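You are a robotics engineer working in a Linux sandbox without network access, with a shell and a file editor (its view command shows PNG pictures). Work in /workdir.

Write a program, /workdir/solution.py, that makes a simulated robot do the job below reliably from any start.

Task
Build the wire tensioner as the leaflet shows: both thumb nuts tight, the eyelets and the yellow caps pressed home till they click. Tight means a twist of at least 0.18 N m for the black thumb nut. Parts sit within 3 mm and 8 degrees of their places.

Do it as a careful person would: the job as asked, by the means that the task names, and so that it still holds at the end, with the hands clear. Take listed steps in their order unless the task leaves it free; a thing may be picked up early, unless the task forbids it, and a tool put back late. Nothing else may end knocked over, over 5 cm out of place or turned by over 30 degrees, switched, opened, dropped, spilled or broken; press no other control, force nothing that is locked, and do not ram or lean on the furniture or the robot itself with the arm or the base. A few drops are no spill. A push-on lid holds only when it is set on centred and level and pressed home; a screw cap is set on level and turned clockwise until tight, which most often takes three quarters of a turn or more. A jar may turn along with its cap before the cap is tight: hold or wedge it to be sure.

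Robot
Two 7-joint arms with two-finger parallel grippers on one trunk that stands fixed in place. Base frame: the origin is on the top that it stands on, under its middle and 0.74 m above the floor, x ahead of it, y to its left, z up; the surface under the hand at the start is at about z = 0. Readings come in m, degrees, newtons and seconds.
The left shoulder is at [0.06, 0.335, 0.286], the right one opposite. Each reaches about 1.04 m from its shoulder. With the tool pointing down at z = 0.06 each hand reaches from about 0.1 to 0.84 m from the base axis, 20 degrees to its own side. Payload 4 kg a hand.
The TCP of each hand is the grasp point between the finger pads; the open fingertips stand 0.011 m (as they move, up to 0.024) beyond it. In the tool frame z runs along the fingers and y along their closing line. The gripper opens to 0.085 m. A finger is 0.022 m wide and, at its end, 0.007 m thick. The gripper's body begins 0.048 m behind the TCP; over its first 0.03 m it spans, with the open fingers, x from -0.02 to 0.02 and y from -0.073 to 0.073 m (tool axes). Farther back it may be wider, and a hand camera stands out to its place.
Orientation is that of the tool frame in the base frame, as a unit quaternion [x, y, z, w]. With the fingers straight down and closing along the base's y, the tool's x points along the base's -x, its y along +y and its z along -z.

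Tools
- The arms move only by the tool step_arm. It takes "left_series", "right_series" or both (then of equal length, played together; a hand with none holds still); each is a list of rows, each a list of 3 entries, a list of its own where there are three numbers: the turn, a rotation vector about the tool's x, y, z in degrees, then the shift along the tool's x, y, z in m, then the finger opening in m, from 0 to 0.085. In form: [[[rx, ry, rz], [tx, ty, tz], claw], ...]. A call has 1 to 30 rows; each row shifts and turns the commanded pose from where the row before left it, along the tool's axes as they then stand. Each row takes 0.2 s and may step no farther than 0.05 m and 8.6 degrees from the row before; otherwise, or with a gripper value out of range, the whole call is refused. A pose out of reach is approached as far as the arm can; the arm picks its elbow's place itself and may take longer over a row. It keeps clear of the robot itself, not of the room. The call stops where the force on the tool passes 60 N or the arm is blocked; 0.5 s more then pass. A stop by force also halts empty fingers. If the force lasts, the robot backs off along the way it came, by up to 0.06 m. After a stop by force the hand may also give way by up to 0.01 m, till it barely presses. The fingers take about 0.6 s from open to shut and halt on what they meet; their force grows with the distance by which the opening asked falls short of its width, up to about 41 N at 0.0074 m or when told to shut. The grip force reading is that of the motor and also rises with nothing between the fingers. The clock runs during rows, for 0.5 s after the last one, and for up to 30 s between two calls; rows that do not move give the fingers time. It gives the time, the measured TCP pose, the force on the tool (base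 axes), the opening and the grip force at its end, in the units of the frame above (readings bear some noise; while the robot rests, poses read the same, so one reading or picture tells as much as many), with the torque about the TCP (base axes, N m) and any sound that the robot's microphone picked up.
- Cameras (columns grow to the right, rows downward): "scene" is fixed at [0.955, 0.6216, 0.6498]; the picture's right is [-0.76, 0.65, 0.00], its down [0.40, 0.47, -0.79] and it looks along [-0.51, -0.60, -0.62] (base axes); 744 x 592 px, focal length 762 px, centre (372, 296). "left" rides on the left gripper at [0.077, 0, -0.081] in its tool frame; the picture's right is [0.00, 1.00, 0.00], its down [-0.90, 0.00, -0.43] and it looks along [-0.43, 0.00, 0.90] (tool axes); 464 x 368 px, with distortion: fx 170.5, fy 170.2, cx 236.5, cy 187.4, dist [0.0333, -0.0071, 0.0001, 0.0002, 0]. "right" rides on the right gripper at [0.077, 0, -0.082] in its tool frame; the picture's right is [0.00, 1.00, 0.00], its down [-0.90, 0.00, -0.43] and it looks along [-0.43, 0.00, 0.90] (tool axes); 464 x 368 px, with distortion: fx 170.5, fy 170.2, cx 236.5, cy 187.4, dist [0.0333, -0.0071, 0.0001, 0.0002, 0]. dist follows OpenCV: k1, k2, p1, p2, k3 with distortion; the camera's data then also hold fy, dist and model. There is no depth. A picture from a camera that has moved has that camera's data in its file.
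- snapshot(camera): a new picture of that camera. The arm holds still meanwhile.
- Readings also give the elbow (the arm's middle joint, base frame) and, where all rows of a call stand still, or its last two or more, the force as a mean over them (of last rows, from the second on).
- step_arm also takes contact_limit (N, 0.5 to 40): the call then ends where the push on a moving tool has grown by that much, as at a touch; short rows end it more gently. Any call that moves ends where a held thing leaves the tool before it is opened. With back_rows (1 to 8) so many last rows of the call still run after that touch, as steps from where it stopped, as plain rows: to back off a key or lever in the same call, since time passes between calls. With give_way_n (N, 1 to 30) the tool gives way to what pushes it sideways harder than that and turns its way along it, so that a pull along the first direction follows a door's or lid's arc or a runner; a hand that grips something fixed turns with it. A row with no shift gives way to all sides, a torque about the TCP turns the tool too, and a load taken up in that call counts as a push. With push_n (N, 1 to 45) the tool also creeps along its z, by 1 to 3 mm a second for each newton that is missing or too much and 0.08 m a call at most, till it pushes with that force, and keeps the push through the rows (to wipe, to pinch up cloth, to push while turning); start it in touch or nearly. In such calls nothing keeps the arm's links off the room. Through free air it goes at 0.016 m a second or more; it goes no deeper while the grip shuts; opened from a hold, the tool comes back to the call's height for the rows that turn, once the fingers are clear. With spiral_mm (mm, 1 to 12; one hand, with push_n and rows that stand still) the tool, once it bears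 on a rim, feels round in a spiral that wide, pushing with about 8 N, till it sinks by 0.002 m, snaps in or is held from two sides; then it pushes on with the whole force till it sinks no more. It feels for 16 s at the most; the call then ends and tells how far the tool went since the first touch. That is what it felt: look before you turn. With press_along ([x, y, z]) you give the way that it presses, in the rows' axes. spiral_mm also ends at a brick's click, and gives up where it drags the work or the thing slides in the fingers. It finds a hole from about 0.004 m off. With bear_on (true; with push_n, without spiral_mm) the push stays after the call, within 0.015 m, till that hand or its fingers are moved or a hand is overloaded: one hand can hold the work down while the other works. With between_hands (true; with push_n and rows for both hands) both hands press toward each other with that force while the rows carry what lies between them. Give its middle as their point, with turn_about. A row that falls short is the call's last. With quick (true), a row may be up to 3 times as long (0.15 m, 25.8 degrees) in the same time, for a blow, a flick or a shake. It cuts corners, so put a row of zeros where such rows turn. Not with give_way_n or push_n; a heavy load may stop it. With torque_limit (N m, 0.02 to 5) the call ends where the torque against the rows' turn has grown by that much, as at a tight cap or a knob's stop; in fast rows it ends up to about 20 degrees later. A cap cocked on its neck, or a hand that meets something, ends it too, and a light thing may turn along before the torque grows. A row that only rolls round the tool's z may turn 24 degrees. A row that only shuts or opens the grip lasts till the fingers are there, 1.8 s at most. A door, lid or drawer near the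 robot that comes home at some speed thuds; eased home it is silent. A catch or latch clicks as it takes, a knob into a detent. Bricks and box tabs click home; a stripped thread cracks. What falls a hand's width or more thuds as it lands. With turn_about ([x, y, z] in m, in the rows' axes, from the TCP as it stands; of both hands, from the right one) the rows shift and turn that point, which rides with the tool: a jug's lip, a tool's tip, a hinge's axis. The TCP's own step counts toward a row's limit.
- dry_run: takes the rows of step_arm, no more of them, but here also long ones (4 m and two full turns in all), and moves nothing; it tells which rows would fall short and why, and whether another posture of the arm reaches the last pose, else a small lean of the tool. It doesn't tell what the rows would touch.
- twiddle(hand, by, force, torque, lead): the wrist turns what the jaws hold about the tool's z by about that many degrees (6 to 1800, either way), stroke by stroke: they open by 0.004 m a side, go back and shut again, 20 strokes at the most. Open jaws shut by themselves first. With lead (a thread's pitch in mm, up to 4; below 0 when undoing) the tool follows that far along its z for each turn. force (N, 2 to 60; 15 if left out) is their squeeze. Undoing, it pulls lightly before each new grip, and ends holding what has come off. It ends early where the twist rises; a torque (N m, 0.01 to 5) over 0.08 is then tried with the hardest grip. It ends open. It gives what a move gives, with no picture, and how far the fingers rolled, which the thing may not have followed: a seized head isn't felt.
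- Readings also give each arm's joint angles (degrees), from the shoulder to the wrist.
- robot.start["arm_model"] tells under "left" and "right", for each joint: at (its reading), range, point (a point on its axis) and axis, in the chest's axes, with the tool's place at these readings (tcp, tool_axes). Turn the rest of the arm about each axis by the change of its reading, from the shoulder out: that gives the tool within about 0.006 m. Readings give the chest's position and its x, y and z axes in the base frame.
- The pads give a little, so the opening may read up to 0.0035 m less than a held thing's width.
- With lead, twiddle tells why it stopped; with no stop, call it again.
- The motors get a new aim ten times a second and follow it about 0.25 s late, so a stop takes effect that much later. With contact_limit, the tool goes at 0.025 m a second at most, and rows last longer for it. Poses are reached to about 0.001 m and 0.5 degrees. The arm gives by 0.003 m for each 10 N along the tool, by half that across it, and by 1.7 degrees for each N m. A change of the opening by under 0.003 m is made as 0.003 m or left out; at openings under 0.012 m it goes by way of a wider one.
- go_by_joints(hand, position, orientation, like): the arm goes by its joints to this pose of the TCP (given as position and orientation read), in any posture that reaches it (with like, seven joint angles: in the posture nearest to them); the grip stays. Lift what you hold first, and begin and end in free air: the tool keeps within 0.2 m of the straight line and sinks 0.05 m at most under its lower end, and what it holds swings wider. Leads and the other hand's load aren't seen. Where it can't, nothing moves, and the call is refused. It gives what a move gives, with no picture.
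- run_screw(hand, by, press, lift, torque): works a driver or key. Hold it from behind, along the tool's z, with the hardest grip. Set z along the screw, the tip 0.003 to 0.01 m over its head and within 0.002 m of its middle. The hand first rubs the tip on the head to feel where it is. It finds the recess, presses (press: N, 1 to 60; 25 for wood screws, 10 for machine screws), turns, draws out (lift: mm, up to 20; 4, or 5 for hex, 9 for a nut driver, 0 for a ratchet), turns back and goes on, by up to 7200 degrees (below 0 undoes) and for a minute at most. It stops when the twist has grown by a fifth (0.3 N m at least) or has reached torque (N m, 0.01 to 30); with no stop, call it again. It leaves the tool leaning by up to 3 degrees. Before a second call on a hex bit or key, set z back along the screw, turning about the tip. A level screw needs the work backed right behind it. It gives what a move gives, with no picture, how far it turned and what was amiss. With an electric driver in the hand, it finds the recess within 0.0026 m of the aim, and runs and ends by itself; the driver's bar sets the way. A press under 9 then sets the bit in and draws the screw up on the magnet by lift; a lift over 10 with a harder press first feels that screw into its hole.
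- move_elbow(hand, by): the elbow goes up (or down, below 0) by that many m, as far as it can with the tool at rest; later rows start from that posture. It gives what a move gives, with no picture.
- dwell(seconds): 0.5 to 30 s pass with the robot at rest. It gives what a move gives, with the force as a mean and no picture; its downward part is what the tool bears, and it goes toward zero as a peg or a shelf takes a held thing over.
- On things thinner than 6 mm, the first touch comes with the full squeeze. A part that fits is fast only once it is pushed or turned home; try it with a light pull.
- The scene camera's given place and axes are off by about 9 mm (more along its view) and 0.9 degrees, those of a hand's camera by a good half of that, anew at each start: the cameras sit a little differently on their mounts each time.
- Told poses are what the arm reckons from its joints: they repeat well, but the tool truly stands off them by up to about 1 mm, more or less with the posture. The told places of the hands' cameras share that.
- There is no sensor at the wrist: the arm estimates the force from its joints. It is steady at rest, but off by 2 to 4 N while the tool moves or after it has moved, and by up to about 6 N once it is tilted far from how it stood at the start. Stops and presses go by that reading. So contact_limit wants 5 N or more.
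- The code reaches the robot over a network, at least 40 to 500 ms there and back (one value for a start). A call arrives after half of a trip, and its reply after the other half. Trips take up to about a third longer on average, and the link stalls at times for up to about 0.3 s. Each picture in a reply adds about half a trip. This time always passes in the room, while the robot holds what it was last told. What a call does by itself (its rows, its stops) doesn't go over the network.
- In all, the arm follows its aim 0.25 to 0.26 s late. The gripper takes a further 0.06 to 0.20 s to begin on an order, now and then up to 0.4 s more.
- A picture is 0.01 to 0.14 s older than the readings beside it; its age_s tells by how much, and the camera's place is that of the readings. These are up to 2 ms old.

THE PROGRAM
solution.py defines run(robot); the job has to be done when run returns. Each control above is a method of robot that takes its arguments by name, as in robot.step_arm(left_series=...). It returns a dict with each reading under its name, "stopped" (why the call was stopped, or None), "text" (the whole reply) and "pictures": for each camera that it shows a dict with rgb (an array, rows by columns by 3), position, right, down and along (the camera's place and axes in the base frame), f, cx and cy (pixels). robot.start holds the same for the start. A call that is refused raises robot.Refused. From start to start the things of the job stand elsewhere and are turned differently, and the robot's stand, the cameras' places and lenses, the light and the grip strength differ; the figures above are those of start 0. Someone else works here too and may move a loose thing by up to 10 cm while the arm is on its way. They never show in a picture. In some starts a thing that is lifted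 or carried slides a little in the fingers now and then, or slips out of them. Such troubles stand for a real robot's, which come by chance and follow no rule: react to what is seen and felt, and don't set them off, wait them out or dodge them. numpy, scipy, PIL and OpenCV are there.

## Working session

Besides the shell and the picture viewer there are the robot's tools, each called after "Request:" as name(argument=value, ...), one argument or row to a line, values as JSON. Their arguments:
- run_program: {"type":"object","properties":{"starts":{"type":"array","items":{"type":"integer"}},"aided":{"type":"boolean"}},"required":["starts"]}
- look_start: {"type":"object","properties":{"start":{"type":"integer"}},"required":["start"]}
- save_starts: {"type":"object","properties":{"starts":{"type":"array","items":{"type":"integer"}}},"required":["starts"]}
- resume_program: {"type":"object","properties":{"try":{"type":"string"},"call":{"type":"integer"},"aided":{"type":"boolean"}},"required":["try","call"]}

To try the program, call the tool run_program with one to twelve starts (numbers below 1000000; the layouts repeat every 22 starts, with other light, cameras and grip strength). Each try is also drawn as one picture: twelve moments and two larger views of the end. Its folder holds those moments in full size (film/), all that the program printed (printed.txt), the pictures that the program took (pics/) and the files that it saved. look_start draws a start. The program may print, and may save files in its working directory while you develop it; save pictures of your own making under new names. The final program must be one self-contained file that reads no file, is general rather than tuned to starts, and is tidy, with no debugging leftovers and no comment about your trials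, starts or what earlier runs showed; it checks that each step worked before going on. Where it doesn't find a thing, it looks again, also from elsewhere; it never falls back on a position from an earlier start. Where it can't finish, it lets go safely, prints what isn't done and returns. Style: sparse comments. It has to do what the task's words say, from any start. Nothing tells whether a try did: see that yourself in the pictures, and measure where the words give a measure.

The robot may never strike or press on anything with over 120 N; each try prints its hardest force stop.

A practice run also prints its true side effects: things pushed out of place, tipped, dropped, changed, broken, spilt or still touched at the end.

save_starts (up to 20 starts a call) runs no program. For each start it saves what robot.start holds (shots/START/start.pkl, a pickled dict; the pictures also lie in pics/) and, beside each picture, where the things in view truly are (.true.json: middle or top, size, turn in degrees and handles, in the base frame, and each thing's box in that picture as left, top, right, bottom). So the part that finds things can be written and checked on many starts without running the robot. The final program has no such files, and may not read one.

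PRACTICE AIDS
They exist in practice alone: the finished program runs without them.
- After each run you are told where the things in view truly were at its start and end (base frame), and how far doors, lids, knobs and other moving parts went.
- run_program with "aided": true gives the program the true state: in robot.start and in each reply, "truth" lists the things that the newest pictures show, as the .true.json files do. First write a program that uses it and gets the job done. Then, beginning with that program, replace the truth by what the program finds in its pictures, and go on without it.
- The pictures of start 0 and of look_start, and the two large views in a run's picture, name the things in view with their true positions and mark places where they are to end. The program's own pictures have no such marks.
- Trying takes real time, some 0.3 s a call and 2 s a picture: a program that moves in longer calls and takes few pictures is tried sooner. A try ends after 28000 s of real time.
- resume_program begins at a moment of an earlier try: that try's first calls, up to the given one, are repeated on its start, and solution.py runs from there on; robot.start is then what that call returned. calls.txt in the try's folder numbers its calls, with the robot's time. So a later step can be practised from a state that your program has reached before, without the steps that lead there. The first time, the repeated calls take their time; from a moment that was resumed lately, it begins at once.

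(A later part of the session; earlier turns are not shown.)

```bash
cd /workdir; cat src/b_vision.py
```

```text
# ---------------------------------------------------------------- vision

def shrunk(mask, size):
    return cv2.erode(mask.astype(np.uint8), np.ones((size, size), np.uint8)) > 0


class View:
    """One picture with its camera, sorted into table, plate, coloured things and black, grey or white ones.
    `mount` corrects the camera's told place."""

    def __init__(self, picture, mount=None):
        self.image = np.asarray(picture['rgb'], np.float32)
        self.told = frame_from(picture['position'], [picture['right'], picture['down'], picture['along']])
        self.focal = np.array([picture['f'], picture.get('fy', picture['f'])])
        self.centre = np.array([picture['cx'], picture['cy']])
        self.lens = np.array(picture.get('dist', np.zeros(5)), float)
        self.size = np.array(self.image.shape[1::-1])
        self.remount(np.zeros(6) if mount is None else mount)
        r, g, b = cv2.split(cv2.GaussianBlur(self.image, (0, 0), .6))
        tinted = .8 * np.maximum(g, b) - r > 8
        self.green, self.blue = tinted & (g > b), tinted & (b > 1.2 * g)
        self.ground = self.green | self.blue
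        self.warm = ~tinted & ((r - g > .12 * r + 8) | (g - b > .35 * g + 15) | (r - g > 18) & (b > g + 4))
        self.plain = ~tinted & ~self.warm

    def remount(self, mount):
        self.pose = self.told @ nudge(mount)
        self.eye = self.pose[:3, 3]

    def project(self, points, pose=None):
        local = carry(inv(self.pose if pose is None else pose), points)
        x, y = np.moveaxis(local[..., :2] / np.maximum(local[..., 2:], 1e-6), -1, 0)
        k1, k2, p1, p2 = self.lens[:4]
        r2 = x * x + y * y
        radial = 1 + k1 * r2 + k2 * r2 * r2
        bent = np.stack([x * radial + 2 * p1 * x * y + p2 * (r2 + 2 * x * x),
                         y * radial + p1 * (r2 + 2 * y * y) + 2 * p2 * x * y], -1)
        return np.where(r2[..., None] < 4.5, bent * self.focal + self.centre, -1e4)

    def shows(self, pixels, border=2):
        return ((pixels > border) & (pixels < self.size - 1 - border)).all(-1)

    def on_plane(self, pixels, z):
        matrix = np.array([[self.focal[0], 0, self.centre[0]], [0, self.focal[1], self.centre[1]], [0, 0, 1]])
        flat = cv2.undistortPoints(np.asarray(pixels, float).reshape(-1, 1, 2), matrix, self.lens)[:, 0]
        rays = np.c_[flat, np.ones(len(flat))] @ self.pose[:3, :3].T
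        return self.eye + rays * (z - self.eye[2]) / np.minimum(rays[:, 2:], -1e-3)

    def read(self, image, points):
        """The image's values where the points appear, and whether they do."""
        pixels = self.project(points)
        column, row = np.clip(pixels.round().astype(int), 0, self.size - 1).T
        return image[row, column], self.shows(pixels)

    def margin(self, kind, pose):
        """The pixels just inside the contour of a part."""
        shape = np.zeros(self.ground.shape, np.uint8)
        for prism in kind.prisms:
            top = rim(prism, LIGHT)[:, :3]
            pixels = self.project(carry(pose, np.vstack([top, top - (0, 0, prism[6] - prism[5])])))
            cv2.fillConvexPoly(shape, cv2.convexHull(pixels.round().astype(np.int32)), 1)
        return (shape > shrunk(shape, 17)) & shrunk(self.plain if kind.colour == 'plain' else self.warm, 5)

    def edges(self, outline, pose, reach, any_tone=False):
        """For each outline sample in view: its point, the edge found across it, the edge's normal, a weight."""
        normals = outline[:, 3:6] @ pose[:3, :3].T
        facing = ((self.eye - carry(pose, outline[:, :3])) * normals).sum(1) > 0
        local = outline[:, :3] - np.outer(facing * outline[:, 6], (0, 0, 1))
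        points = carry(pose, local)
        pixels = self.project(points)
        along = self.project(points + 1e-4 * np.cross(pose[:3, 2], normals)) - pixels
        across = along[:, ::-1] * (1, -1) / (norm(along, axis=1, keepdims=True) + 1e-12)
        across *= np.sign(((self.project(points + 1e-4 * normals) - pixels) * across).sum(1, keepdims=True))
        offsets = np.arange(-reach - 1.5, reach + 1.51, .25)
        lines = (pixels[:, None] + offsets[:, None] * across[:, None]).astype(np.float32)
        profile = cv2.remap(self.image, lines[..., 0], lines[..., 1], cv2.INTER_CUBIC)
        steps = profile[:, :-8] - profile[:, 8:]
        steps = norm(steps, axis=2) if any_tone else (steps * outline[:, None, 7:]).sum(2)
        peak = steps.argmax(1)
        inner = np.clip(peak, 2, steps.shape[1] - 3)
        before, at, after = (steps[np.arange(len(steps)), inner + k] for k in (-2, 0, 2))
        offset = offsets[4:-4][inner] + .25 * (before - after) / np.minimum(before - 2 * at + after, -1e-6)
        weight = (peak == inner) * (at > 14) * np.where(facing & (outline[:, 6] > 0), .5, 1.)
        seen = self.shows(pixels, reach + 2)
        return local[seen], (pixels + offset[:, None] * across)[seen], across[seen], weight[seen]


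def fit(views, outline, pose, reaches, free=(0, 1, 5), calibrate=False, any_tone=False):
    """Slides and turns `pose` in its own plane till the outline lies on the pictures' edges.
    Returns the pose, the share of the outline that was found there and, if asked, the cameras' mount."""
    free = list(free) + (list(range(6, 12)) if calibrate else [])
    state = np.zeros(12)
    stiffness = np.array([30, 30, 30, 3, 3, 3] * 2)[free]

    def misfit(values):
        placed = pose @ nudge(values[:6])
        if calibrate:
            for view in views:
                view.remount(values[6:])
        return np.concatenate([((view.project(carry(placed, points)) - found) * across).sum(1)
                               for view, (points, found, across, _) in zip(views, edges)])

    for reach in reaches:
        edges = [view.edges(outline, pose @ nudge(state[:6]), reach, any_tone) for view in views]
        weight = np.concatenate([edge[3] for edge in edges])
        errors = misfit(state)
        slopes = np.array([(misfit(state + 1e-5 * np.eye(12)[k]) - errors) / 1e-5 for k in free])
        change = np.zeros(len(free))
        for _ in range(6):
            pull = slopes * weight / (1 + ((errors + change @ slopes) / max(.3, reach / 3 - .3)) ** 2)
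            change = -np.linalg.solve(pull @ slopes.T + np.diag(stiffness ** 2), pull @ errors)
        state[free] += change
        errors = misfit(state)
    support = ((weight > 0) & (abs(errors) < .7)).sum() / max(len(weight), len(outline) / 2)
    return (pose @ nudge(state[:6]), support) + ((state[6:],) if calibrate else ())


def best_match(views, tests, layers, turns):
    """Tries a flat pose everywhere on the table. `tests` gives two masks of a view; a layer is (height, points,
    evidence), where `evidence` turns the numbers of views that pass each test at a place into a score."""
    cell, pad = 8 * MM, 48
    xs, ys = np.arange(-.4, 1.4, cell), np.arange(-.9, .9, cell)
    x, y = grid(xs, ys)
    counts = {height: np.zeros((2, len(x)), np.float32) for height, _, _ in layers}
    for view in views:
        masks = np.dstack(tests(view))
        for height in counts:
            values, seen = view.read(masks, np.c_[x, y, np.full(len(x), height)])
            counts[height] += values.T * seen
    maps = [np.pad(evidence(*counts[height]).astype(np.float32).reshape(len(ys), -1), pad)
            for height, _, evidence in layers]
    best_score, best_pose = -np.inf, None
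    for yaw in turns:
        score = 0
        for layer, (_, points, _) in zip(maps, layers):
            for i, j in (points @ frame(yaw=yaw)[:2, :2].T / cell).round().astype(int) + pad:
                score = score + layer[j:j + len(ys), i:i + len(xs)]
        k = score.argmax()
        if score.flat[k] > best_score:
            best_score, best_pose = score.flat[k], frame(x[k], y[k], 0, yaw)
    return best_pose, best_score / sum(len(points) for _, points, _ in layers)


def patch(xs, ys):
    return np.c_[tuple(grid(xs, ys))] * MM


ON_PLATE = patch(np.linspace(-138, 138, 10), np.linspace(-63, 63, 5))
OFF_PLATE = np.vstack([patch(np.linspace(-140, 140, 10), [-88, 88]), patch([-163, 163], np.linspace(-65, 65, 5))])


def find_plate(views):
    """The plate's rough pose, up to half a turn, or None."""
    layers = [(PLATE_TOP, ON_PLATE, lambda green, blue: np.sign(blue - green)),
              (PLATE_TOP, OFF_PLATE, lambda green, blue: np.sign(green - blue))]
    pose, score = best_match(views, lambda view: (view.green, view.blue), layers, np.arange(0, 180, 3))
    return pose if score > .25 else None


def plate_has_left(view, plate):
    def showing(mask, points, height=PLATE_TOP):
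        points = carry(plate, np.c_[points, np.full(len(points), height)])
        values, seen = view.read(mask, points)
        return values & seen & (norm(points - view.eye, axis=1) < min(.45, 2.5 * view.eye[2]))

    right = showing(view.blue, ON_PLATE).sum() + showing(view.green, OFF_PLATE).sum()
    wrong = showing(view.green, ON_PLATE).sum() + (showing(view.blue, OFF_PLATE) & showing(view.blue, OFF_PLATE, 0)).sum()
    return wrong > 3 + .06 * right


def find_leaflet(views):
    """The middle of the stand's front edge, x pointing to its back, or None. No ray through its face
    can have reached the table, and the table shows in front of it and on both sides."""
    def tests(view):
        blue = cv2.blur(view.blue.astype(np.float32), (25, 25))
        light = view.image[..., 2] > 90
        paper = cv2.blur((view.plain & light).astype(np.float32), (25, 25))
        return view.green | view.blue & (paper < .03), light & (paper > .1) & (blue > .02)

    half, slope = LEAFLET_WIDTH / 2, np.radians(LEAFLET_SLOPE)
    across = np.linspace(12 - half, half - 12, 12)
    layers = [(0., patch([-12, -30], across), lambda free, printed: np.sign(free) - .3)]
    for up in (12, 60, 140, 220):
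        back, height = up * np.cos(slope), round(up * np.sin(slope)) * MM
        layers += [(height, patch([back], across), lambda free, printed: np.where(free, -2, np.sign(printed))),
                   (height, patch([back - 8, back + 8], [-half - 14, half + 14]), lambda free, printed: np.sign(free))]
    pose, score = best_match(views, tests, layers, np.arange(0, 360, 4))
    if score < .3:
        return None
    foot = rim(block(20, 0, 40, LEAFLET_WIDTH, 0, 0), LIGHT, 120)
    foot[:, 2] = foot[:, 0] * np.tan(slope)
    near = [view for view in views if gap(view.pose, pose) < .7]
    return fit(near, foot[foot[:, 3] <= 0], pose, (10, 6, 3, 2))[0] if near else pose


@dataclass(eq=False)
class Thing:
    """A loose part, or with no kind anything else that lies on the table."""
    kind: str
    colour: str
    pose: np.ndarray
    prisms: list
    seen_from: float
    whiteness: float
    support: float = 0.
    felt: bool = False
    doubt: float = 0.

    def covers(self, other):
        inside = distance_to([(self.pose, self.prisms, 0)], raised(other.pose, 4 * MM)[:3, 3]) < 0
        alike = self.colour == other.colour
        reach = .75 * KINDS[other.kind].length if alike and other.kind and other.colour != 'plain' else 0
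        return gap(self.pose, other.pose) < max(16, reach) * MM or inside and alike

    def merge(self, new):
        """Keeps the better of two sightings."""
        if self.kind and not new.kind:
            better = new.seen_from < min(.8 * self.seen_from, .25)
        else:
            better = new.seen_from < max(1.15 * self.seen_from, .3) or new.kind and not self.kind
        if better:
            if not (self.felt and new.kind in LOOKALIKE):
                self.kind, self.prisms = new.kind, new.prisms
            self.colour, self.pose, self.seen_from, self.support = new.colour, new.pose, new.seen_from, new.support
        self.whiteness = min(self.whiteness, new.whiteness)
        return self


def colour_name(pixels):
    chroma = pixels[:, 0] - pixels[:, 1:].min(1)
    r, g, b = pixels[chroma >= np.median(chroma)].mean(0)
    hue = (g - b) / max(r - b, 1)
    return 'yellow' if hue > .62 else 'orange' if hue > .22 else 'red' if g < .55 * r else 'pink'


def identify(view, colour, whiteness, contour, ground):
    """The thing that a blob shows, by the outline that fits it best."""
    corners = view.on_plane(contour, ground + 6 * MM)[:, :2]
    (x, y), sides, angle = cv2.minAreaRect((corners / MM).astype(np.float32))
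    pose = frame(x * MM, y * MM, ground, angle)
    away = gap(pose, view.pose)
    if away > .75 or view.eye[2] < .4 * away:
        return None
    blur = 3 * away / view.focal[0] / MM
    slant = norm(pose[:2, 3] - view.eye[:2]) / view.eye[2]
    best = Thing(None, colour, pose, [block(0, 0, *sides, 0, 22 if max(sides) > 70 else 14)], away, whiteness)
    for name, kind in KINDS.items():
        spread = blur + slant * kind.height / MM
        if (kind.colour != colour or name == 'pad' or colour == 'plain' and (name == 'nut') != (whiteness < .38)
                or not .7 * kind.length - blur < max(sides) < 1.25 * kind.length + spread
                or not .7 * kind.width - blur < min(sides) < 1.3 * kind.width + spread):
            continue
        for yaw in [0] if kind.is_round else range(0, 360, 30 if name == 'eyelet' else 90):
            start = frame(*pose[:3, 3], yaw + angle * (not kind.is_round)) @ frame(4 * MM * (name == 'eyelet'))
            placed, support = fit([view], kind.outline, start, (4, 3, 2, 1.5), (0, 1) if kind.is_round else (0, 1, 5))
            if support > max(best.support, .5 if colour == 'plain' else .15) and gap(placed, start) < 12 * MM:
                best = Thing(name, colour, placed, kind.prisms, away, whiteness, support)
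    if best.kind is None and not (min(sides) > 10 + blur and max(sides) < 190):
        return None
    return best


def sight(view, ground_at):
    """All things that stand out whole against the table or the plate."""
    table = np.median(view.image[view.green][:, 1]) if view.green.any() else 140.
    things = []
    for family, mask in (('warm', view.warm), ('plain', view.plain & shrunk(~view.warm, 3))):
        contours, tree = cv2.findContours(mask.astype(np.uint8), cv2.RETR_CCOMP, cv2.CHAIN_APPROX_NONE)
        for contour, links in zip(contours, tree[0] if contours else ()):
            if links[3] >= 0 or not 8 <= len(contour) < 900 or not view.shows(contour).all():
                continue
            blob = cv2.drawContours(np.zeros(mask.shape, np.uint8), [contour], 0, 1, -1) > 0
            ground = ground_at(view.on_plane(contour.mean(0), PLATE_TOP)[0])
            if (view.ground if ground else view.green)[shrunk(~blob, 5) > shrunk(~blob, 11)].mean() < .4:
                continue
            pixels = view.image[blob & mask]
            whiteness = np.percentile(pixels[:, 0], 70) / min(255, 1.7 * table)
            colour = colour_name(pixels) if family == 'warm' else family
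            things.append(identify(view, colour, whiteness, contour, ground))
    return [thing for thing in things if thing]
```

```bash
cd /workdir; cat src/c_arm.py src/d_bench.py
```

```text
# ---------------------------------------------------------------- the arms

class Chain:
    """An arm's joints (radians), from the robot's own description of them. Works on whole arrays of postures."""
    MIDDLE = np.radians([0, 45, 0, 80, 0, 60, 0])
    LEEWAY = np.radians([150, 70, 90, 61, 140, 50, 156])

    def __init__(self, model, chest):
        self.zero = np.radians(model['at'])
        self.limits = np.radians(model['range']).T
        self.points = carry(chest, np.array(model['point']))
        self.axes = np.array(model['axis']) @ chest[:3, :3].T
        self.axes /= norm(self.axes, axis=1, keepdims=True)
        self.crosses = np.array([np.cross(np.eye(3), axis) for axis in self.axes])
        self.tool = chest @ frame_from(model['tcp'], model['tool_axes'])
        self.shoulder = self.points[1]
        limbs = np.diff([*self.points[1::2], self.tool[:3, 3]], axis=0)
        self.lengths = norm(limbs, axis=1)
        self.signs = np.ones(7)
        self.signs[::2] = np.sign((self.axes[::2] * np.vstack([(0, 0, 1), limbs])).sum(1))
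        self.flange = self.tool[:3, :3]
        for axis, angle in zip('zyzyzyz', self.zero * self.signs):
            self.flange = Rotation.from_euler(axis, -angle).as_matrix() @ self.flange

    def forward(self, q):
        """The tool's pose, and each joint's point and axis."""
        T = np.tile(np.eye(4), (len(q), 1, 1))
        points, axes = np.empty((2, len(q), 7, 3))
        for i, cross in enumerate(self.crosses):
            angle = (q[:, i] - self.zero[i])[:, None, None]
            points[:, i], axes[:, i] = T[:, :3, :3] @ self.points[i] + T[:, :3, 3], T[:, :3, :3] @ self.axes[i]
            T[:, :3, :3] = T[:, :3, :3] @ (np.eye(3) + np.sin(angle) * cross + (1 - np.cos(angle)) * cross @ cross)
            T[:, :3, 3] = points[:, i] - T[:, :3, :3] @ self.points[i]
        return T @ self.tool, points, axes

    def settle(self, q, goals, rounds=4):
        """The least change of the postures that reaches the poses; NaN where it doesn't."""
        for _ in range(rounds):
            T, points, axes = self.forward(q)
            rotation = Rotation.from_matrix(goals[..., :3, :3] @ T[:, :3, :3].transpose(0, 2, 1)).as_rotvec()
            error = np.c_[goals[..., :3, 3] - T[:, :3, 3], rotation]
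            slopes = np.dstack([np.cross(axes, T[:, None, :3, 3] - points), axes])
            change = slopes @ np.linalg.solve(slopes.transpose(0, 2, 1) @ slopes + 1e-5 * np.eye(6), error[..., None])
            q = q + change[..., 0].clip(-.4, .4)
        return np.where(norm(error, axis=1, keepdims=True) < 3e-3, q, np.nan)

    def posture(self, goals):
        """The postures with the elbow up."""
        upper, fore, hand = self.lengths
        x, y, z = (goals[:, :3, 3] - hand * goals[:, :3, 2] - self.shoulder).T
        bend = np.arccos(np.clip((x * x + y * y + z * z - upper ** 2 - fore ** 2) / (2 * upper * fore), -1, .99))
        lean = np.arctan2(np.hypot(x, y), z) - np.arctan2(fore * np.sin(bend), upper + fore * np.cos(bend))
        swing = np.arctan2(y, x)
        forearm = Rotation.from_euler('ZY', np.c_[swing, lean + bend]).as_matrix()
        W = forearm.transpose(0, 2, 1) @ goals[:, :3, :3] @ self.flange.T
        wrist = np.c_[np.arctan2(W[:, 1, 2], W[:, 0, 2]), np.arccos(W[:, 2, 2].clip(-1, 1)),
                      np.arctan2(W[:, 2, 1], -W[:, 2, 0])]
        return self.settle(np.c_[swing, lean, 0 * swing, bend, wrist] * self.signs, goals)

    def strain(self, q):
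        """How awkward each posture is; infinite near a joint's end or with the wrist stretched out."""
        used = abs(q - self.MIDDLE) / self.LEEWAY
        strain = (used ** 4).sum(1) + .5 * used[:, 6] ** 2 + 4 * np.exp(-(q[:, 5] / .45) ** 2)
        return np.where((used < 1).all(1), strain, np.inf)

    def follow(self, q, poses):
        """The postures through which the robot takes the arm along the poses, or None where it can't."""
        trail = [q]
        for pose in poses:
            q = self.settle(q[None], pose, 3)[0]
            within = (abs(q) < np.maximum(self.limits[1] - .06, abs(trail[-1]) + .002)).all()
            if not within or q[5] < min(.14, trail[0][5] - .05):
                return None
            trail.append(q)
        return np.array(trail[1:])

    def spheres(self, q, hand):
        """Centres and radii of spheres that cover the hand and the limbs."""
        T, points, _ = self.forward(q)
        shoulder, elbow, wrist = points[:, 1:2], points[:, 3:4], points[:, 5:6]
        upper, fore = np.linspace(.35, 1, 5)[:, None], np.linspace(.2, 1, 5)[:, None]
        centres = np.hstack([carry(T, hand[:, :3]), shoulder + upper * (elbow - shoulder), elbow + fore * (wrist - elbow)])
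        return centres, np.r_[hand[:, 3], [.065] * 5, [.056] * 5]

    def solids(self, q):
        T, points, _ = self.forward(q[None])
        solids = [(T[0], [cylinder(0, 0, 48, -360, -130), block(24, 0, 160, 150, -190, 25)], 20 * MM)]
        for start, (x, y, z), length in zip(points[0, 1::2], np.diff(points[0, 1::2], axis=0), self.lengths):
            limb = frame(*start, *np.degrees([np.arctan2(y, x), np.arctan2(np.hypot(x, y), z)]))
            solids.append((limb, [cylinder(0, 0, 55, -45, length / MM + 50)], 15 * MM))
        return solids


def hand_spheres(opening):
    """Rows of x, y, z and radius in the tool's frame."""
    half, tip = opening / 2 / MM, tip_length(opening) / MM
    side = ([(x, half + 3.5, tip - 3.5, 3.5) for x in (-8, 0, 8)]
            + [(x, half + 7, tip - z, 7) for x in (-5, 5) for z in (12, 22, 32)]
            + [(x, half + 15, tip - 46, 14) for x in (-7, 7)]
            + [(0, 32 + half / 2, -52, 22), (0, 50, -80, 25), (42, 20, -165, 38)])
    middle = [(0, 0, -68, 24), (-36, 0, -97, 27), (0, 0, -112, 44), (50, 0, -100, 24), (84, 0, -95, 28),
              (0, 0, -160, 51), (0, 0, -210, 51), (0, 0, -260, 51)]
    return np.vstack([side, np.multiply(side, (1, -1, 1, 1)), middle]) * MM


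def line(start, goal, stride=40 * MM):
    count = int(np.ceil(max(gap(start, goal) / stride, norm(turn(start, goal)) / 7.5, 1)))
    return [between(start, goal, k / count) for k in range(1, count + 1)]


def aloft(pose):
    return raised(pose, max(.22 - pose[2, 3], 0))


@dataclass
class Load:
    """A part in the hand: its pose in the tool's frame, and pixels that it covered when it was taken."""
    kind: str
    grip: Grip
    pose: np.ndarray
    opening: float
    pixels: np.ndarray = None


class Arm:
    """`pose` is where the tool is measured to be, `aim` where the rows so far have sent it."""

    def __init__(self, robot, side):
        self.robot, self.side = robot, side
        start = robot.start
        self.chain = Chain(start['arm_model'][side], frame_from(start['chest position'], start['chest axes']))
        self.mount = np.zeros(6)
        self.load = self.parking = None
        self.clicked = False
        self.read(start)
        self.claw = min(self.opening, .085)
        self.first_view = View(start['pictures'][side])
        self.camera = inv(self.pose) @ self.first_view.told

    def read(self, reply):
        axes = Rotation.from_quat(reply[self.side + '_orientation']).as_matrix().T
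        self.pose = self.aim = frame_from(reply[self.side + '_position'], axes)
        self.joints = np.radians(reply[self.side + '_joint angles'])
        self.force, self.opening = np.array(reply[self.side + '_ft_force']), reply[self.side + '_opening']
        self.stopped = reply.get('stopped')
        heard = ' '.join(text for text in reply.get('text', '').splitlines() if text.startswith('heard'))
        if 'snap' in heard or 'pop' in heard:
            self.clicked = heard.rfind('snap') > heard.rfind('pop')

    def call(self, control, **arguments):
        try:
            reply = getattr(self.robot, control)(**arguments)
        except self.robot.Refused as refusal:
            raise Retry(f'{control} was refused: {refusal}') from None
        self.read(reply)
        return reply

    def view(self):
        return View(self.robot.snapshot(camera=self.side)['pictures'][self.side], self.mount)

    def held_in(self, view):
        """The kind of the held part and its pose when the picture was taken, in a list."""
        return [(self.load.kind, view.told @ inv(self.camera) @ self.load.pose)] if self.load else []

    def rows(self, poses):
        return [[turn(a, b).round(5).tolist(), (inv(a) @ b)[:3, 3].round(7).tolist(), self.claw]
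                for a, b in zip([self.aim, *poses], poses)]

    def play(self, poses, **options):
        rows = self.rows(poses)
        for first in range(0, len(rows), 30):
            self.call('step_arm', **{self.side + '_series': rows[first:first + 30]}, **options)
            if self.stopped:
                break
        else:
            self.aim = poses[-1]
        if self.has_lost_load():
            raise Retry(f'the {self.load.kind} slipped out of the fingers')

    def has_lost_load(self):
        return self.load and self.opening < .6 * self.load.opening

    def allows(self, poses):
        rows = self.rows(poses[::-(len(poses) // 31 + 1)][::-1])
        return 'short' not in self.robot.dry_run(**{self.side + '_series': rows})['text']

    def is_at(self, goal, within=2.5 * MM):
        return gap(self.pose, goal) < within and norm(turn(self.pose, goal)) < 1.5

    def move(self, goal, within=2.5 * MM):
        """Goes straight through free air, and mends what it misses."""
        for _ in range(3):
            self.play(line(self.aim, goal))
            self.aim = between(self.aim, self.pose, .6 if self.is_at(goal) else 1)
            if self.stopped or self.is_at(goal, within):
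                break
        if self.stopped or not self.is_at(goal):
            raise Retry(f'the {self.side} hand did not get there: {self.stopped or "out of reach"}')

    def feel(self, goal):
        """Goes slowly toward the goal, as far as the first touch."""
        start = self.aim
        self.play(line(start, goal, 3 * MM), contact_limit=6)
        if self.stopped:
            way = goal[:3, 3] - start[:3, 3]
            self.aim = between(start, goal, (self.pose - start)[:3, 3] @ way / (way @ way))

    def dab(self, place):
        """Hops to above the place and presses lightly on it; returns how far below it the tool got."""
        above = raised(place, 3 * MM)
        clear = raised(self.aim, above[2, 3] - self.aim[2, 3])
        self.play([clear, clear, above, above, raised(place, -4 * MM)])
        return place[2, 3] - self.pose[2, 3]

    def search(self, place, depth, dabs):
        """Dabs ever farther round the place till the held part sinks that deep, then lets the hole centre it."""
        for k in range(dabs):
            x, y = .8 * MM * np.sqrt(k) * np.array([np.cos(2.4 * k), np.sin(2.4 * k)])
            if self.dab(frame(x, y) @ place) > depth:
                self.play([frame(*(self.pose - self.aim)[:3, 3] - (0, 0, 3 * MM)) @ self.aim])
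                return True
        return False

    def press(self, force, floor):
        """Pushes down, giving way sideways, till something clicks home; then eases off without pulling."""
        start = self.force
        for _ in range(24):
            if self.clicked or self.force[2] > force or self.pose[2, 3] < floor:
                break
            sideways = np.clip(.2 * (self.force - start)[:2], -.8, .8)
            self.play([frame(*sideways * MM, -2 * MM) @ self.aim])
            if self.stopped:
                return
        self.play([raised(self.aim, max(self.pose[2, 3] - self.aim[2, 3] - MM, 0))])

    def set_claw(self, claw):
        self.claw = claw
        self.play([self.aim])

    def let_go(self):
        opening, self.load = self.load.grip.opening, None
        self.set_claw(opening)

    def hand(self):
        """Spheres round the hand and what it holds."""
        if not self.load:
            return hand_spheres(max(self.opening, self.claw))
        kind = KINDS[self.load.kind]
        points = kind.outline[::3, :3] * (1, 1, .5)
        radii = np.full(len(points), kind.height / 2 + 2 * MM)
        return np.vstack([hand_spheres(self.load.grip.width), np.c_[carry(self.load.pose, points), radii]])

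    def lift_elbow(self):
        upright = self.chain.posture(self.pose[None])[0]
        elbows = self.chain.forward(np.array([self.joints, upright]))[1][:, 3]
        if norm(elbows[0] - elbows[1]) > .07:
            self.call('move_elbow', hand=self.side, by=.2)

    def swing(self, posture):
        """Goes by the joints, well above the table."""
        goal = self.chain.forward(posture[None])[0][0]
        self.move(aloft(self.pose))
        self.call('go_by_joints', hand=self.side, position=goal[:3, 3].tolist(), like=np.degrees(posture).tolist(),
                  orientation=Rotation.from_matrix(goal[:3, :3]).as_quat().tolist())

    def unwind(self):
        """Takes the usual posture where the arm stands twisted."""
        upright = self.chain.posture(aloft(self.pose)[None])[0]
        upright[6] = np.clip(upright[6] + 2 * np.pi * np.round((self.joints[6] - upright[6]) / 2 / np.pi), -2.7, 2.7)
        if np.isfinite(upright).all() and abs(self.joints - upright)[:6].max() > np.radians(70):
            self.swing(upright)

    def path(self, postures):
        """Tool poses, a row apart, as the joints go straight from one posture to the next."""
        poses = []
        for a, b in zip(postures, postures[1:]):
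            fine = self.chain.forward(np.linspace(a, b, 300))[0]
            fine[:, 2, 3] = np.maximum(fine[:, 2, 3], np.linspace(fine[0, 2, 3], fine[-1, 2, 3], 300))
            rows = np.cumsum(np.maximum(gap(fine[:-1], fine[1:]) / .04, norm(turn(fine[:-1], fine[1:]), axis=1) / 7))
            marks = np.linspace(0, rows[-1], int(rows[-1]) + 2)[1:]
            poses += poses[-1:] + list(fine[1:][np.searchsorted(rows, marks - 1e-9)])
        return poses


# ---------------------------------------------------------------- what is known of the table

ARM_BASES = np.array([(.06, .335), (.06, -.335)])
ROBOT = [(frame(), [cylinder(0, 0, 48, 0, 110), block(-22, 0, 176, 60, 82, 108)], 6 * MM),
         (frame(-.015, 0, .1, pitch=-15.7), [cylinder(0, 0, 26, 0, 650)], 15 * MM),
         (frame(), [cylinder(*base / MM, 47, 0, 300) for base in ARM_BASES], 12 * MM)]


class Bench:
    def __init__(self):
        self.plate = self.leaflet = None
        self.lever = LEVER_SEAT
        self.things, self.fitted = [], []
        self.slack = 0.
        x, y = grid(np.arange(-.2, 1.08, .025), np.arange(-.7, .71, .025))
        self.cells = np.c_[x, y, 0 * x]
        self.unseen = np.ones(len(x))
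        self.bare = np.zeros(len(x), bool)
        self.footholds = list(ARM_BASES)

    def seat(self, step):
        base = self.plate @ self.lever if step.on_lever else self.plate
        return base @ (self.lever if step.kind == 'lever' else step.seat)

    def fixtures(self):
        """The robot's own body, the leaflet and the wall behind it."""
        if self.leaflet is None:
            return ROBOT
        face = self.leaflet @ frame(pitch=-LEAFLET_SLOPE)
        wall = frame(yaw=90 * round(yaw_of(self.leaflet) / 90))
        wall = wall @ frame(max(self.leaflet[:2, 3] @ wall[:2, 0] + LEAFLET_DEPTH * MM, (ARM_BASES @ wall[:2, 0]).max() + .11))
        return ROBOT + [(face, [block(LEAFLET_FACE / 2, 0, LEAFLET_FACE, LEAFLET_WIDTH, -5, 0)], 12 * MM - self.slack),
                        (self.leaflet, [block(LEAFLET_DEPTH / 2, 0, LEAFLET_DEPTH, LEAFLET_WIDTH, 0, 4)], 8 * MM - self.slack),
                        (wall, [block(1000, 0, 2000, 6000, -100, 3000)], 10 * MM)]

    def solids(self, without=None):
        """Everything to keep clear of; `slack` comes off the margins where a part is hemmed in."""
        solids = [(thing.pose, thing.prisms, MM + .008 * thing.seen_from - self.slack)
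                  for thing in self.things if thing is not without]
        if self.plate is not None:
            solids += [(self.plate, PLATE, .5 * MM)]
            solids += [(self.seat(step), KINDS[step.kind].prisms, 0) for step in self.fitted]
        return solids + self.fixtures()

    def ground_at(self, point):
        on_plate = self.plate is not None and distance_to([(self.plate, PLATE[:1], 0)], point) < 3 * MM
        return PLATE_TOP if on_plate else 0.

    def is_loose(self, thing, view, held):
        """Whether a sighting is neither of the plate's own, nor of the robot's, nor of a held or fitted part."""
        if distance_to(self.fixtures(), thing.pose[:3, 3]) < 0 or thing.pose[2, 3] > PLATE_TOP / 2 and not thing.kind:
            return False
        ray = np.linspace(raised(thing.pose, thing.prisms[0][6] / 2)[:3, 3], view.eye, 120)
        parts = held + [(step.kind, self.seat(step)) for step in self.fitted]
        alike = [(pose, KINDS[kind].prisms, 0) for kind, pose in parts if KINDS[kind].colour == thing.colour or not thing.kind]
        return distance_to(alike, ray).min() > 2 * MM

    def note(self, view, held):
        """Brings the list of things up to date; returns those that the picture shows."""
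        shown = []
        for new in sight(view, self.ground_at):
            if not self.is_loose(new, view, held):
                continue
            same = [old for old in self.things if old not in shown and old.covers(new)]
            if same:
                new = min(same, key=lambda old: gap(old.pose, new.pose)).merge(new)
            else:
                self.things.append(new)
            shown.append(new)

        def bare(points, size):
            values, seen = view.read(shrunk(view.ground, size), points)
            seen &= norm(points - view.eye, axis=-1) < min(.55, 1.9 * view.eye[2])
            return values & seen, seen

        def is_stale(old):
            return (bare(raised(old.pose, 5 * MM)[None, :3, 3], 7)[0][0]
                    or any(new.kind and new.seen_from < .3 and old.covers(new) for new in shown))

        empty, seen = bare(self.cells, 11)
        self.unseen *= np.where(empty, 0, np.where(seen, .6, 1))
        self.bare |= empty
        self.things = [thing for thing in self.things if thing in shown or not is_stale(thing)]
        self.sort_lookalikes()
        return shown

    def wanted(self, kind):
        return sum(step.kind == kind and step not in self.fitted for step in STEPS)

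    def of_kind(self, kind):
        return [thing for thing in self.things if thing.kind == kind]

    def sort_lookalikes(self):
        """Steel looks darker than a pad from some side or other; the grip tells for sure."""
        unsure = sorted((thing for thing in self.things if thing.kind in LOOKALIKE and not thing.felt),
                        key=lambda thing: thing.whiteness)
        discs = self.wanted('disc') - sum(thing.felt for thing in self.of_kind('disc'))
        pads = self.wanted('pad') - sum(thing.felt for thing in self.of_kind('pad'))
        for i, thing in enumerate(unsure):
            whole = len(unsure) >= discs + pads or min(discs, pads) <= 0
            thing.kind = 'disc' if (i < discs if whole else thing.whiteness < .9) else 'pad'
            thing.prisms = KINDS[thing.kind].prisms

    def lies_free(self, thing):
        feet = carry(thing.pose, KINDS[thing.kind].outline[:, :3] * (1, 1, 0))
        return thing.support > .55 and distance_to(self.solids(thing)[:-len(self.fixtures())], feet).min() > 0

    def free_spots(self, radius):
        """Places seen bare, with that much room, between things that are known to stand on the table."""
        cells = self.cells[self.bare]
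        cells = cells[Delaunay(self.footholds).find_simplex(cells[:, :2]) >= 0]
        room = distance_to(self.solids(), cells + (0, 0, 5 * MM))
        return cells[room > min(radius, room.max() - 10 * MM)]
```

```bash
cd /workdir; sed -n 1,330p src/e_job.py
```

```text
# ---------------------------------------------------------------- getting about

NO_HAND = np.empty((0, 4))


def approach(poses, step=None):
    """Where the hand starts straight down and where it works; on the table, first where it stops to look."""
    if step:
        return np.stack([raised(poses, max(step.entry + 10 * MM, 25 * MM)), poses])
    return np.stack([raised(poses @ frame(z=-40 * MM), 40 * MM), raised(poses, 25 * MM), poses])


class Pilot:
    """Moves one arm at a time clear of everything known, the other one parked."""

    def __init__(self, robot, bench):
        self.bench = bench
        self.arms = [Arm(robot, side) for side in ('left', 'right')]
        self.shunned = []
        self.choose_parking()

    def other(self, arm):
        return self.arms[arm is self.arms[0]]

    def is_parked(self, arm):
        return arm.is_at(arm.parking)

    def around(self, arm, radii, swings, heights, tilts=(0,)):
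        """Tool poses round the arm's shoulder, the camera outward; swings count toward the arm's own side."""
        radius, swing, z, tilt = grid(radii, swings, heights, tilts)
        x, y, _ = arm.chain.shoulder
        swing = swing * np.sign(y)
        return tool_frame(x + radius * np.cos(np.radians(swing)), y + radius * np.sin(np.radians(swing)), z, swing, tilt)

    def choose_parking(self):
        for arm in self.arms:
            poses = self.around(arm, [.33], [50, 35, 20, 10, 0, -10], [.25, .33, .41])
            centres, radii = arm.chain.spheres(arm.chain.posture(poses), hand_spheres(.085))
            room = (distance_to(self.bench.fixtures(), centres) - radii).min(1)
            liking = poses[:, 1, 3] * np.sign(arm.chain.shoulder[1]) - .3 * poses[:, 2, 3] + 50 * np.minimum(room, .02)
            arm.parking = poses[liking.argmax()]

    def room(self, arm, postures, hand, others, without=None):
        """Each posture's distance from the nearest obstacle, and from the table."""
        centres, radii = arm.chain.spheres(postures, hand)
        solids = self.bench.solids(without) + self.other(arm).chain.solids(others)
        if without:
            solids.append((without.pose, without.prisms, 0))
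        return (distance_to(solids, centres) - radii).min(1), (centres[..., 2] - radii).min(1)

    def effort(self, arm, stages, opening, target=None):
        """How awkward it is to go through each column of poses; infinite where it can't be done."""
        other = self.other(arm)
        postures = arm.chain.posture(stages.reshape(-1, 4, 4)).reshape(len(stages), -1, 7)
        effort = np.max([arm.chain.strain(q) for q in postures], axis=0)
        able = np.isfinite(effort)
        if able.any():
            room, height = np.reshape(self.room(arm, postures[:, able].reshape(-1, 7), hand_spheres(opening),
                                                other.chain.posture(other.parking[None])[0], target), (2, len(stages), -1))
            tight = (1 - np.minimum(room / (15 * MM), 1)).sum(0)
            effort[able] += np.where(np.minimum(room, height).min(0) > 0, .7 * tight, np.inf)
        for side, pose in self.shunned:
            if side == arm.side:
                effort += 3 * ((gap(pose, stages) < .03) & (abs(stages - pose).max((2, 3)) < .3)).any(0)
        return effort

    def grip_efforts(self, arm, poses, choices, step=None, target=None):
        """The effort of each grip (rows) on a part at each pose (columns)."""
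        efforts = np.empty((len(choices), len(poses)))
        for opening in {grip.opening for grip in choices}:
            alike = [i for i, grip in enumerate(choices) if grip.opening == opening]
            tools = np.concatenate([poses @ choices[i].pose for i in alike])
            efforts[alike] = self.effort(arm, approach(tools, step), opening, target).reshape(len(alike), -1)
        return efforts

    def look_down(self, arm, pose):
        """Goes above the pose, turned as little as lets the camera see the plate steeply."""
        heading, tilt, rise = grid(yaw_of(pose) + np.arange(-180, 180, 30), [-30, -15, 0, 15, 30, 40], [.055, .11])
        poses = tool_frame(*pose[:2, 3], pose[2, 3] + rise, heading, tilt)
        dislike = norm(turn(pose, poses), axis=1) / 20 + 20 * rise + np.maximum(-tilt, 0) / 2
        self.travel(arm, poses[np.argmin(self.effort(arm, poses[None], arm.opening) + dislike)])

    def clearance(self, arm, sweeps):
        """The least room along each run of postures."""
        room = np.min(self.room(arm, sweeps.reshape(-1, 7), arm.hand(), self.other(arm).joints), axis=0)
        return room.reshape(sweeps.shape[:-1]).min(-1)

    def detours(self, arm, start, end, need):
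        """Grows a tree of clear steps from either end; gives the ways on which the two meet."""
        def nearest(postures, branches):
            tips = np.array([branch[-1] for branch in branches])
            index = norm(postures[:, None] - tips, axis=2).argmin(1)
            clear = self.clearance(arm, np.linspace(postures, tips[index], 16, axis=1)) > need
            return [branches[i] + [posture] for i, posture in zip(index[clear], postures[clear])], np.flatnonzero(clear)

        chain, random = arm.chain, np.random.default_rng(len(self.shunned))
        open_air = chain.posture(self.around(arm, [.32, .45], np.arange(-75, 46, 15), [.2, .34]))
        lowest = chain.forward(np.array([start, end]))[0][:, 2, 3].min()
        trees = [[start]], [[end]]
        for growing, other in [trees, trees[::-1]] * 10:
            open_air[:, 6] = random.uniform(*sorted([start[6], end[6]]), len(open_air))
            nearby = [growing[i][-1] for i in random.integers(len(growing), size=70)]
            aims = np.vstack([open_air[::2], nearby + random.normal(0, (.07, .1, 0, .14, .1, .14, .2), (70, 7))])
            aims = aims[np.isfinite(chain.strain(aims)) & (chain.forward(aims)[0][:, 2, 3] > lowest)]
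            grown = nearest(aims, growing)[0]
            if grown:
                growing += grown
                ways = [grown[i] + rest[-2::-1] for rest, i in zip(*nearest(np.array([way[-1] for way in grown]), other))]
                for way in sorted(ways, key=lambda way: norm(np.diff(way, axis=0), axis=1).sum())[:6]:
                    yield way if growing is trees[0] else way[::-1]

    def clear_route(self, arm, goal, onward):
        """Tries ways through the joints' space: straight, over the top, then round about."""
        chain, others, refusals = arm.chain, self.other(arm).joints, 0
        start, end = chain.settle(arm.joints[None], arm.pose)[0], chain.posture(goal[None])[0]
        if not np.isfinite([start, end]).all():
            return None
        need = min(self.clearance(arm, start[None]), np.clip(self.clearance(arm, end[None]), 0, 15 * MM)) - 3 * MM
        plain = [[start, end]] + [[start, chain.settle(start[None], raised(arm.pose, height), 8)[0],
                                   chain.posture(raised(goal, height)[None])[0], end] for height in (.05, .12, .2)]
        for route in concatenated(plain, self.detours(arm, start, end, need)):
            poses = arm.path(route) if np.isfinite(route).all() else None
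            trail = chain.follow(arm.joints, poses + onward) if poses else None
            if trail is None or onward and self.room(arm, trail[len(poses):], NO_HAND, others)[0].min() < -10 * MM:
                continue
            trail = np.vstack([arm.joints, trail[:len(poses)]])
            if self.clearance(arm, np.linspace(trail[:-1], trail[1:], 5).reshape(-1, 7)) > min(need, max(need - 5 * MM, 0)):
                if arm.allows(poses + onward):
                    return poses
                refusals += 1
                if refusals == 4:
                    break
        return None

    def travel(self, arm, goal, then=None):
        """Takes the hand through free air to the goal, such that it can `then` go straight on."""
        if not self.is_parked(self.other(arm)):
            self.park(self.other(arm))
        self.fly(arm, goal, [] if then is None else line(goal, then))

    def swing_over(self, arm, goal):
        posture = arm.chain.posture(aloft(goal)[None])[0]
        sweep = np.linspace(arm.chain.settle(arm.joints[None], aloft(arm.pose), 8)[0], posture, 60)
        if np.isfinite(sweep).all() and self.clearance(arm, sweep) > 10 * MM:
            arm.swing(posture)

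    def fly(self, arm, goal, onward):
        try:
            poses = self.clear_route(arm, goal, onward)
            for remedy in (arm.lift_elbow, lambda: self.swing_over(arm, goal), arm.unwind):
                if poses is None:
                    remedy()
                    poses = self.clear_route(arm, goal, onward)
            if poses is None:
                raise Retry(f'no clear way for the {arm.side} arm')
            arm.play(poses)
            arm.aim = arm.pose
            if arm.stopped or gap(arm.pose, goal) > .02:
                raise Retry(f'the {arm.side} arm was held up: {arm.stopped}')
            if not arm.is_at(goal):
                arm.move(goal)
            arm.lift_elbow()
        except Retry:
            self.shunned.append((arm.side, goal))
            raise

    def park(self, arm):
        self.rise(arm)
        self.fly(arm, arm.parking, [])

    def rise(self, arm):
        """Straight up, till the hand is above everything on the table."""
        hand = arm.hand()
        short = .07 - (carry(arm.pose, hand[:, :3])[:, 2] - hand[:, 3]).min()
        if short > 5 * MM:
            arm.move(raised(arm.pose, short))


# ---------------------------------------------------------------- the job

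# At first these parts only settle a little into their place: by at least this much more than beside it.
SHALLOW = {'pad': .7 * MM, 'nut': 1.3 * MM, 'eyelet': MM}


@dataclass
class Pick:
    arm: Arm
    thing: Thing
    grip: Grip
    turn: np.ndarray
    direct: bool
    effort: float

    @property
    def pose(self):
        return self.thing.pose @ self.turn @ self.grip.pose


class Builder:
    def __init__(self, robot):
        self.robot, self.bench = robot, Bench()
        self.pilot = Pilot(robot, self.bench)
        self.arms = self.pilot.arms
        self.plate_moved = False
        self.lost_at = None
        self.shown, self.clicked = [], []
        self.tries, self.slides, self.turned = Counter(), Counter(), Counter()

    # ---- looking

    def look(self, arm):
        view = arm.view()
        self.plate_moved |= self.bench.plate is not None and plate_has_left(view, self.bench.plate)
        self.shown = self.bench.note(view, arm.held_in(view))
        return view

    def scene(self):
        return View(self.robot.snapshot(camera='scene')['pictures']['scene'])

    def survey(self, found, focus):
        """Looks from place after place, each showing the most of what is unseen near the focus."""
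        bench, views, options = self.bench, [], []
        for arm in self.arms:
            poses = self.pilot.around(arm, [.3, .42, .54, .66], np.arange(-100, 61, 20), [.16, .26], [-15, 0, 25])
            for pose in poses[self.pilot.effort(arm, poses[None], .085) < 2.5]:
                eye = pose @ arm.camera
                pixels = arm.first_view.project(bench.cells, eye)
                near = norm(bench.cells - eye[:3, 3], axis=1) < min(.5, 1.7 * eye[2, 3])
                options.append((arm, pose, near & arm.first_view.shows(pixels, 15) & (pixels[:, 1] < 210)))
        likely = np.exp(-norm(bench.cells - focus, axis=1) ** 2 / .2) * (distance_to(bench.fixtures(), bench.cells) > 0)
        for _ in range(16):
            if found(views) or not options:
                break
            gains = [(bench.unseen * likely)[cells].sum() / (1 + gap(arm.pose, pose) + self.pilot.is_parked(arm))
                     for arm, pose, cells in options]
            arm, pose, _ = options.pop(int(np.argmax(gains)))
            with suppress(Retry):
                self.pilot.travel(arm, pose)
                views.append(self.look(arm))
        return views

    def views_of_plate(self, arm, place):
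        """Pictures from all round the wrist's range."""
        heading, tilt, away = grid(np.arange(0, 360, 15), [0, 20], [.25, .32])
        poses = tool_frame(*place[:3, 3], heading, tilt) @ frame(.18 * away - .077, 0, .081 - away)
        effort = self.pilot.effort(arm, poses[None], .085) + 5 * away
        rolls = np.degrees(arm.chain.posture(poses)[:, 6])
        views = []
        for i, roll in enumerate(np.array([115, 40, -40, -115]) * (1 if arm.joints[6] > 0 else -1)):
            choice = np.where(np.isfinite(effort), effort + abs(rolls - roll) / 15 + abs(tilt - 20 * (i % 2)) / 20, np.inf)
            if np.isfinite(choice.min()):
                effort[choice.argmin()] = np.inf
                with suppress(Retry):
                    self.pilot.travel(arm, poses[choice.argmin()])
                    views.append(arm.view())
        return views

    def locate_plate(self, arm, rough, calibrate=False):
        """Finds the plate exactly, and on it how the hand's camera sits."""
        self.bench.plate = rough
        views = self.views_of_plate(arm, rough)
        rough = find_plate(views) if views else None
        if rough is None:
            raise Retry('the plate is not to be seen')
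        tries = [fit(views, PLATE_OUTLINE, rough @ frame(yaw=yaw), (12, 8, 5, 3, 2, 1.5, 1.5), calibrate=calibrate)
                 for yaw in (0, 180)]
        plate, support, *mount = max(tries, key=lambda result: result[1])
        if support < .4:
            raise Retry('the plate is not to be made out')
        self.bench.plate, self.plate_moved = plate, False
        arm.mount = mount[0] if mount else arm.mount
        for view in views:
            view.remount(arm.mount)
            self.bench.note(view, arm.held_in(view))
        return views

    def follow_plate(self, arm):
        """A picture for work on the plate, which is measured anew in it."""
        view, bench = self.look(arm), self.bench
        beside_hand = shrunk(view.image.max(2) > 70, 5) | shrunk(view.ground, 3)
        outline = PLATE_OUTLINE[view.read(beside_hand, carry(bench.plate, PLATE_OUTLINE[:, :3]))[0]]
        plate, support = fit([view], outline, bench.plate, (12, 6, 3, 1.5))
        if self.plate_moved or support < .35:
            self.plate_moved = True
            raise Retry('the plate is not where it was')
        bench.plate = plate
        if any(step.kind == 'lever' for step in bench.fitted):
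            lever, support = fit([view], KINDS['lever'].outline, plate @ LEVER_SEAT, (3, 2, 1.5))
            bench.lever = inv(plate) @ lever if support > .3 else bench.lever
        return view

    def find_plate_again(self, arm):
        rough = find_plate([self.scene(), arm.view()])
        self.locate_plate(arm, self.bench.plate if rough is None else rough)

    def get_bearings(self):
        bench = self.bench
        views = [self.scene()] + [arm.first_view for arm in self.arms]
        bench.leaflet = find_leaflet(views)
        self.pilot.choose_parking()
        for arm in self.arms:
            arm.unwind()
            arm.lift_elbow()
        views += self.survey(lambda more: find_plate(views + more) is not None, (.4, 0, 0))
        bench.plate = find_plate(views)
        if bench.plate is None:
            raise Retry('the plate is not to be seen')
        for arm in self.arms:
            views += self.locate_plate(arm, bench.plate, calibrate=True)
            arm.first_view.remount(arm.mount)
        leaflet = find_leaflet(views)
        bench.leaflet = bench.leaflet if leaflet is None else leaflet
        self.survey(lambda _: all(len(bench.of_kind(kind)) >= bench.wanted(kind) for kind in KINDS), bench.plate[:3, 3])
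        bench.footholds += [thing.pose[:2, 3] for thing in bench.things if thing.kind] + [bench.plate[:2, 3]]

    # ---- taking and putting down

    def seat_efforts(self, arm, step, choices):
        seats = self.bench.seat(step) @ KINDS[step.kind].turns
        return self.pilot.grip_efforts(arm, seats, choices, step) + max(self.tries[arm, step] - 1, 0)

    def picks(self, step):
        """The easiest ways to take each part to the seat, or else to a place from which that is easy."""
        bench, kind = self.bench, KINDS[step.kind]
        onward = {arm: self.seat_efforts(arm, step, kind.fitting).min(1) + [grip.penalty for grip in kind.fitting]
                  for arm in self.arms}
        detour = 2.5 + min(efforts.min() for efforts in onward.values())
        for thing, arm, direct in product(bench.of_kind(step.kind), self.arms, (True, False)):
            choices = kind.fitting if direct else kind.moving
```

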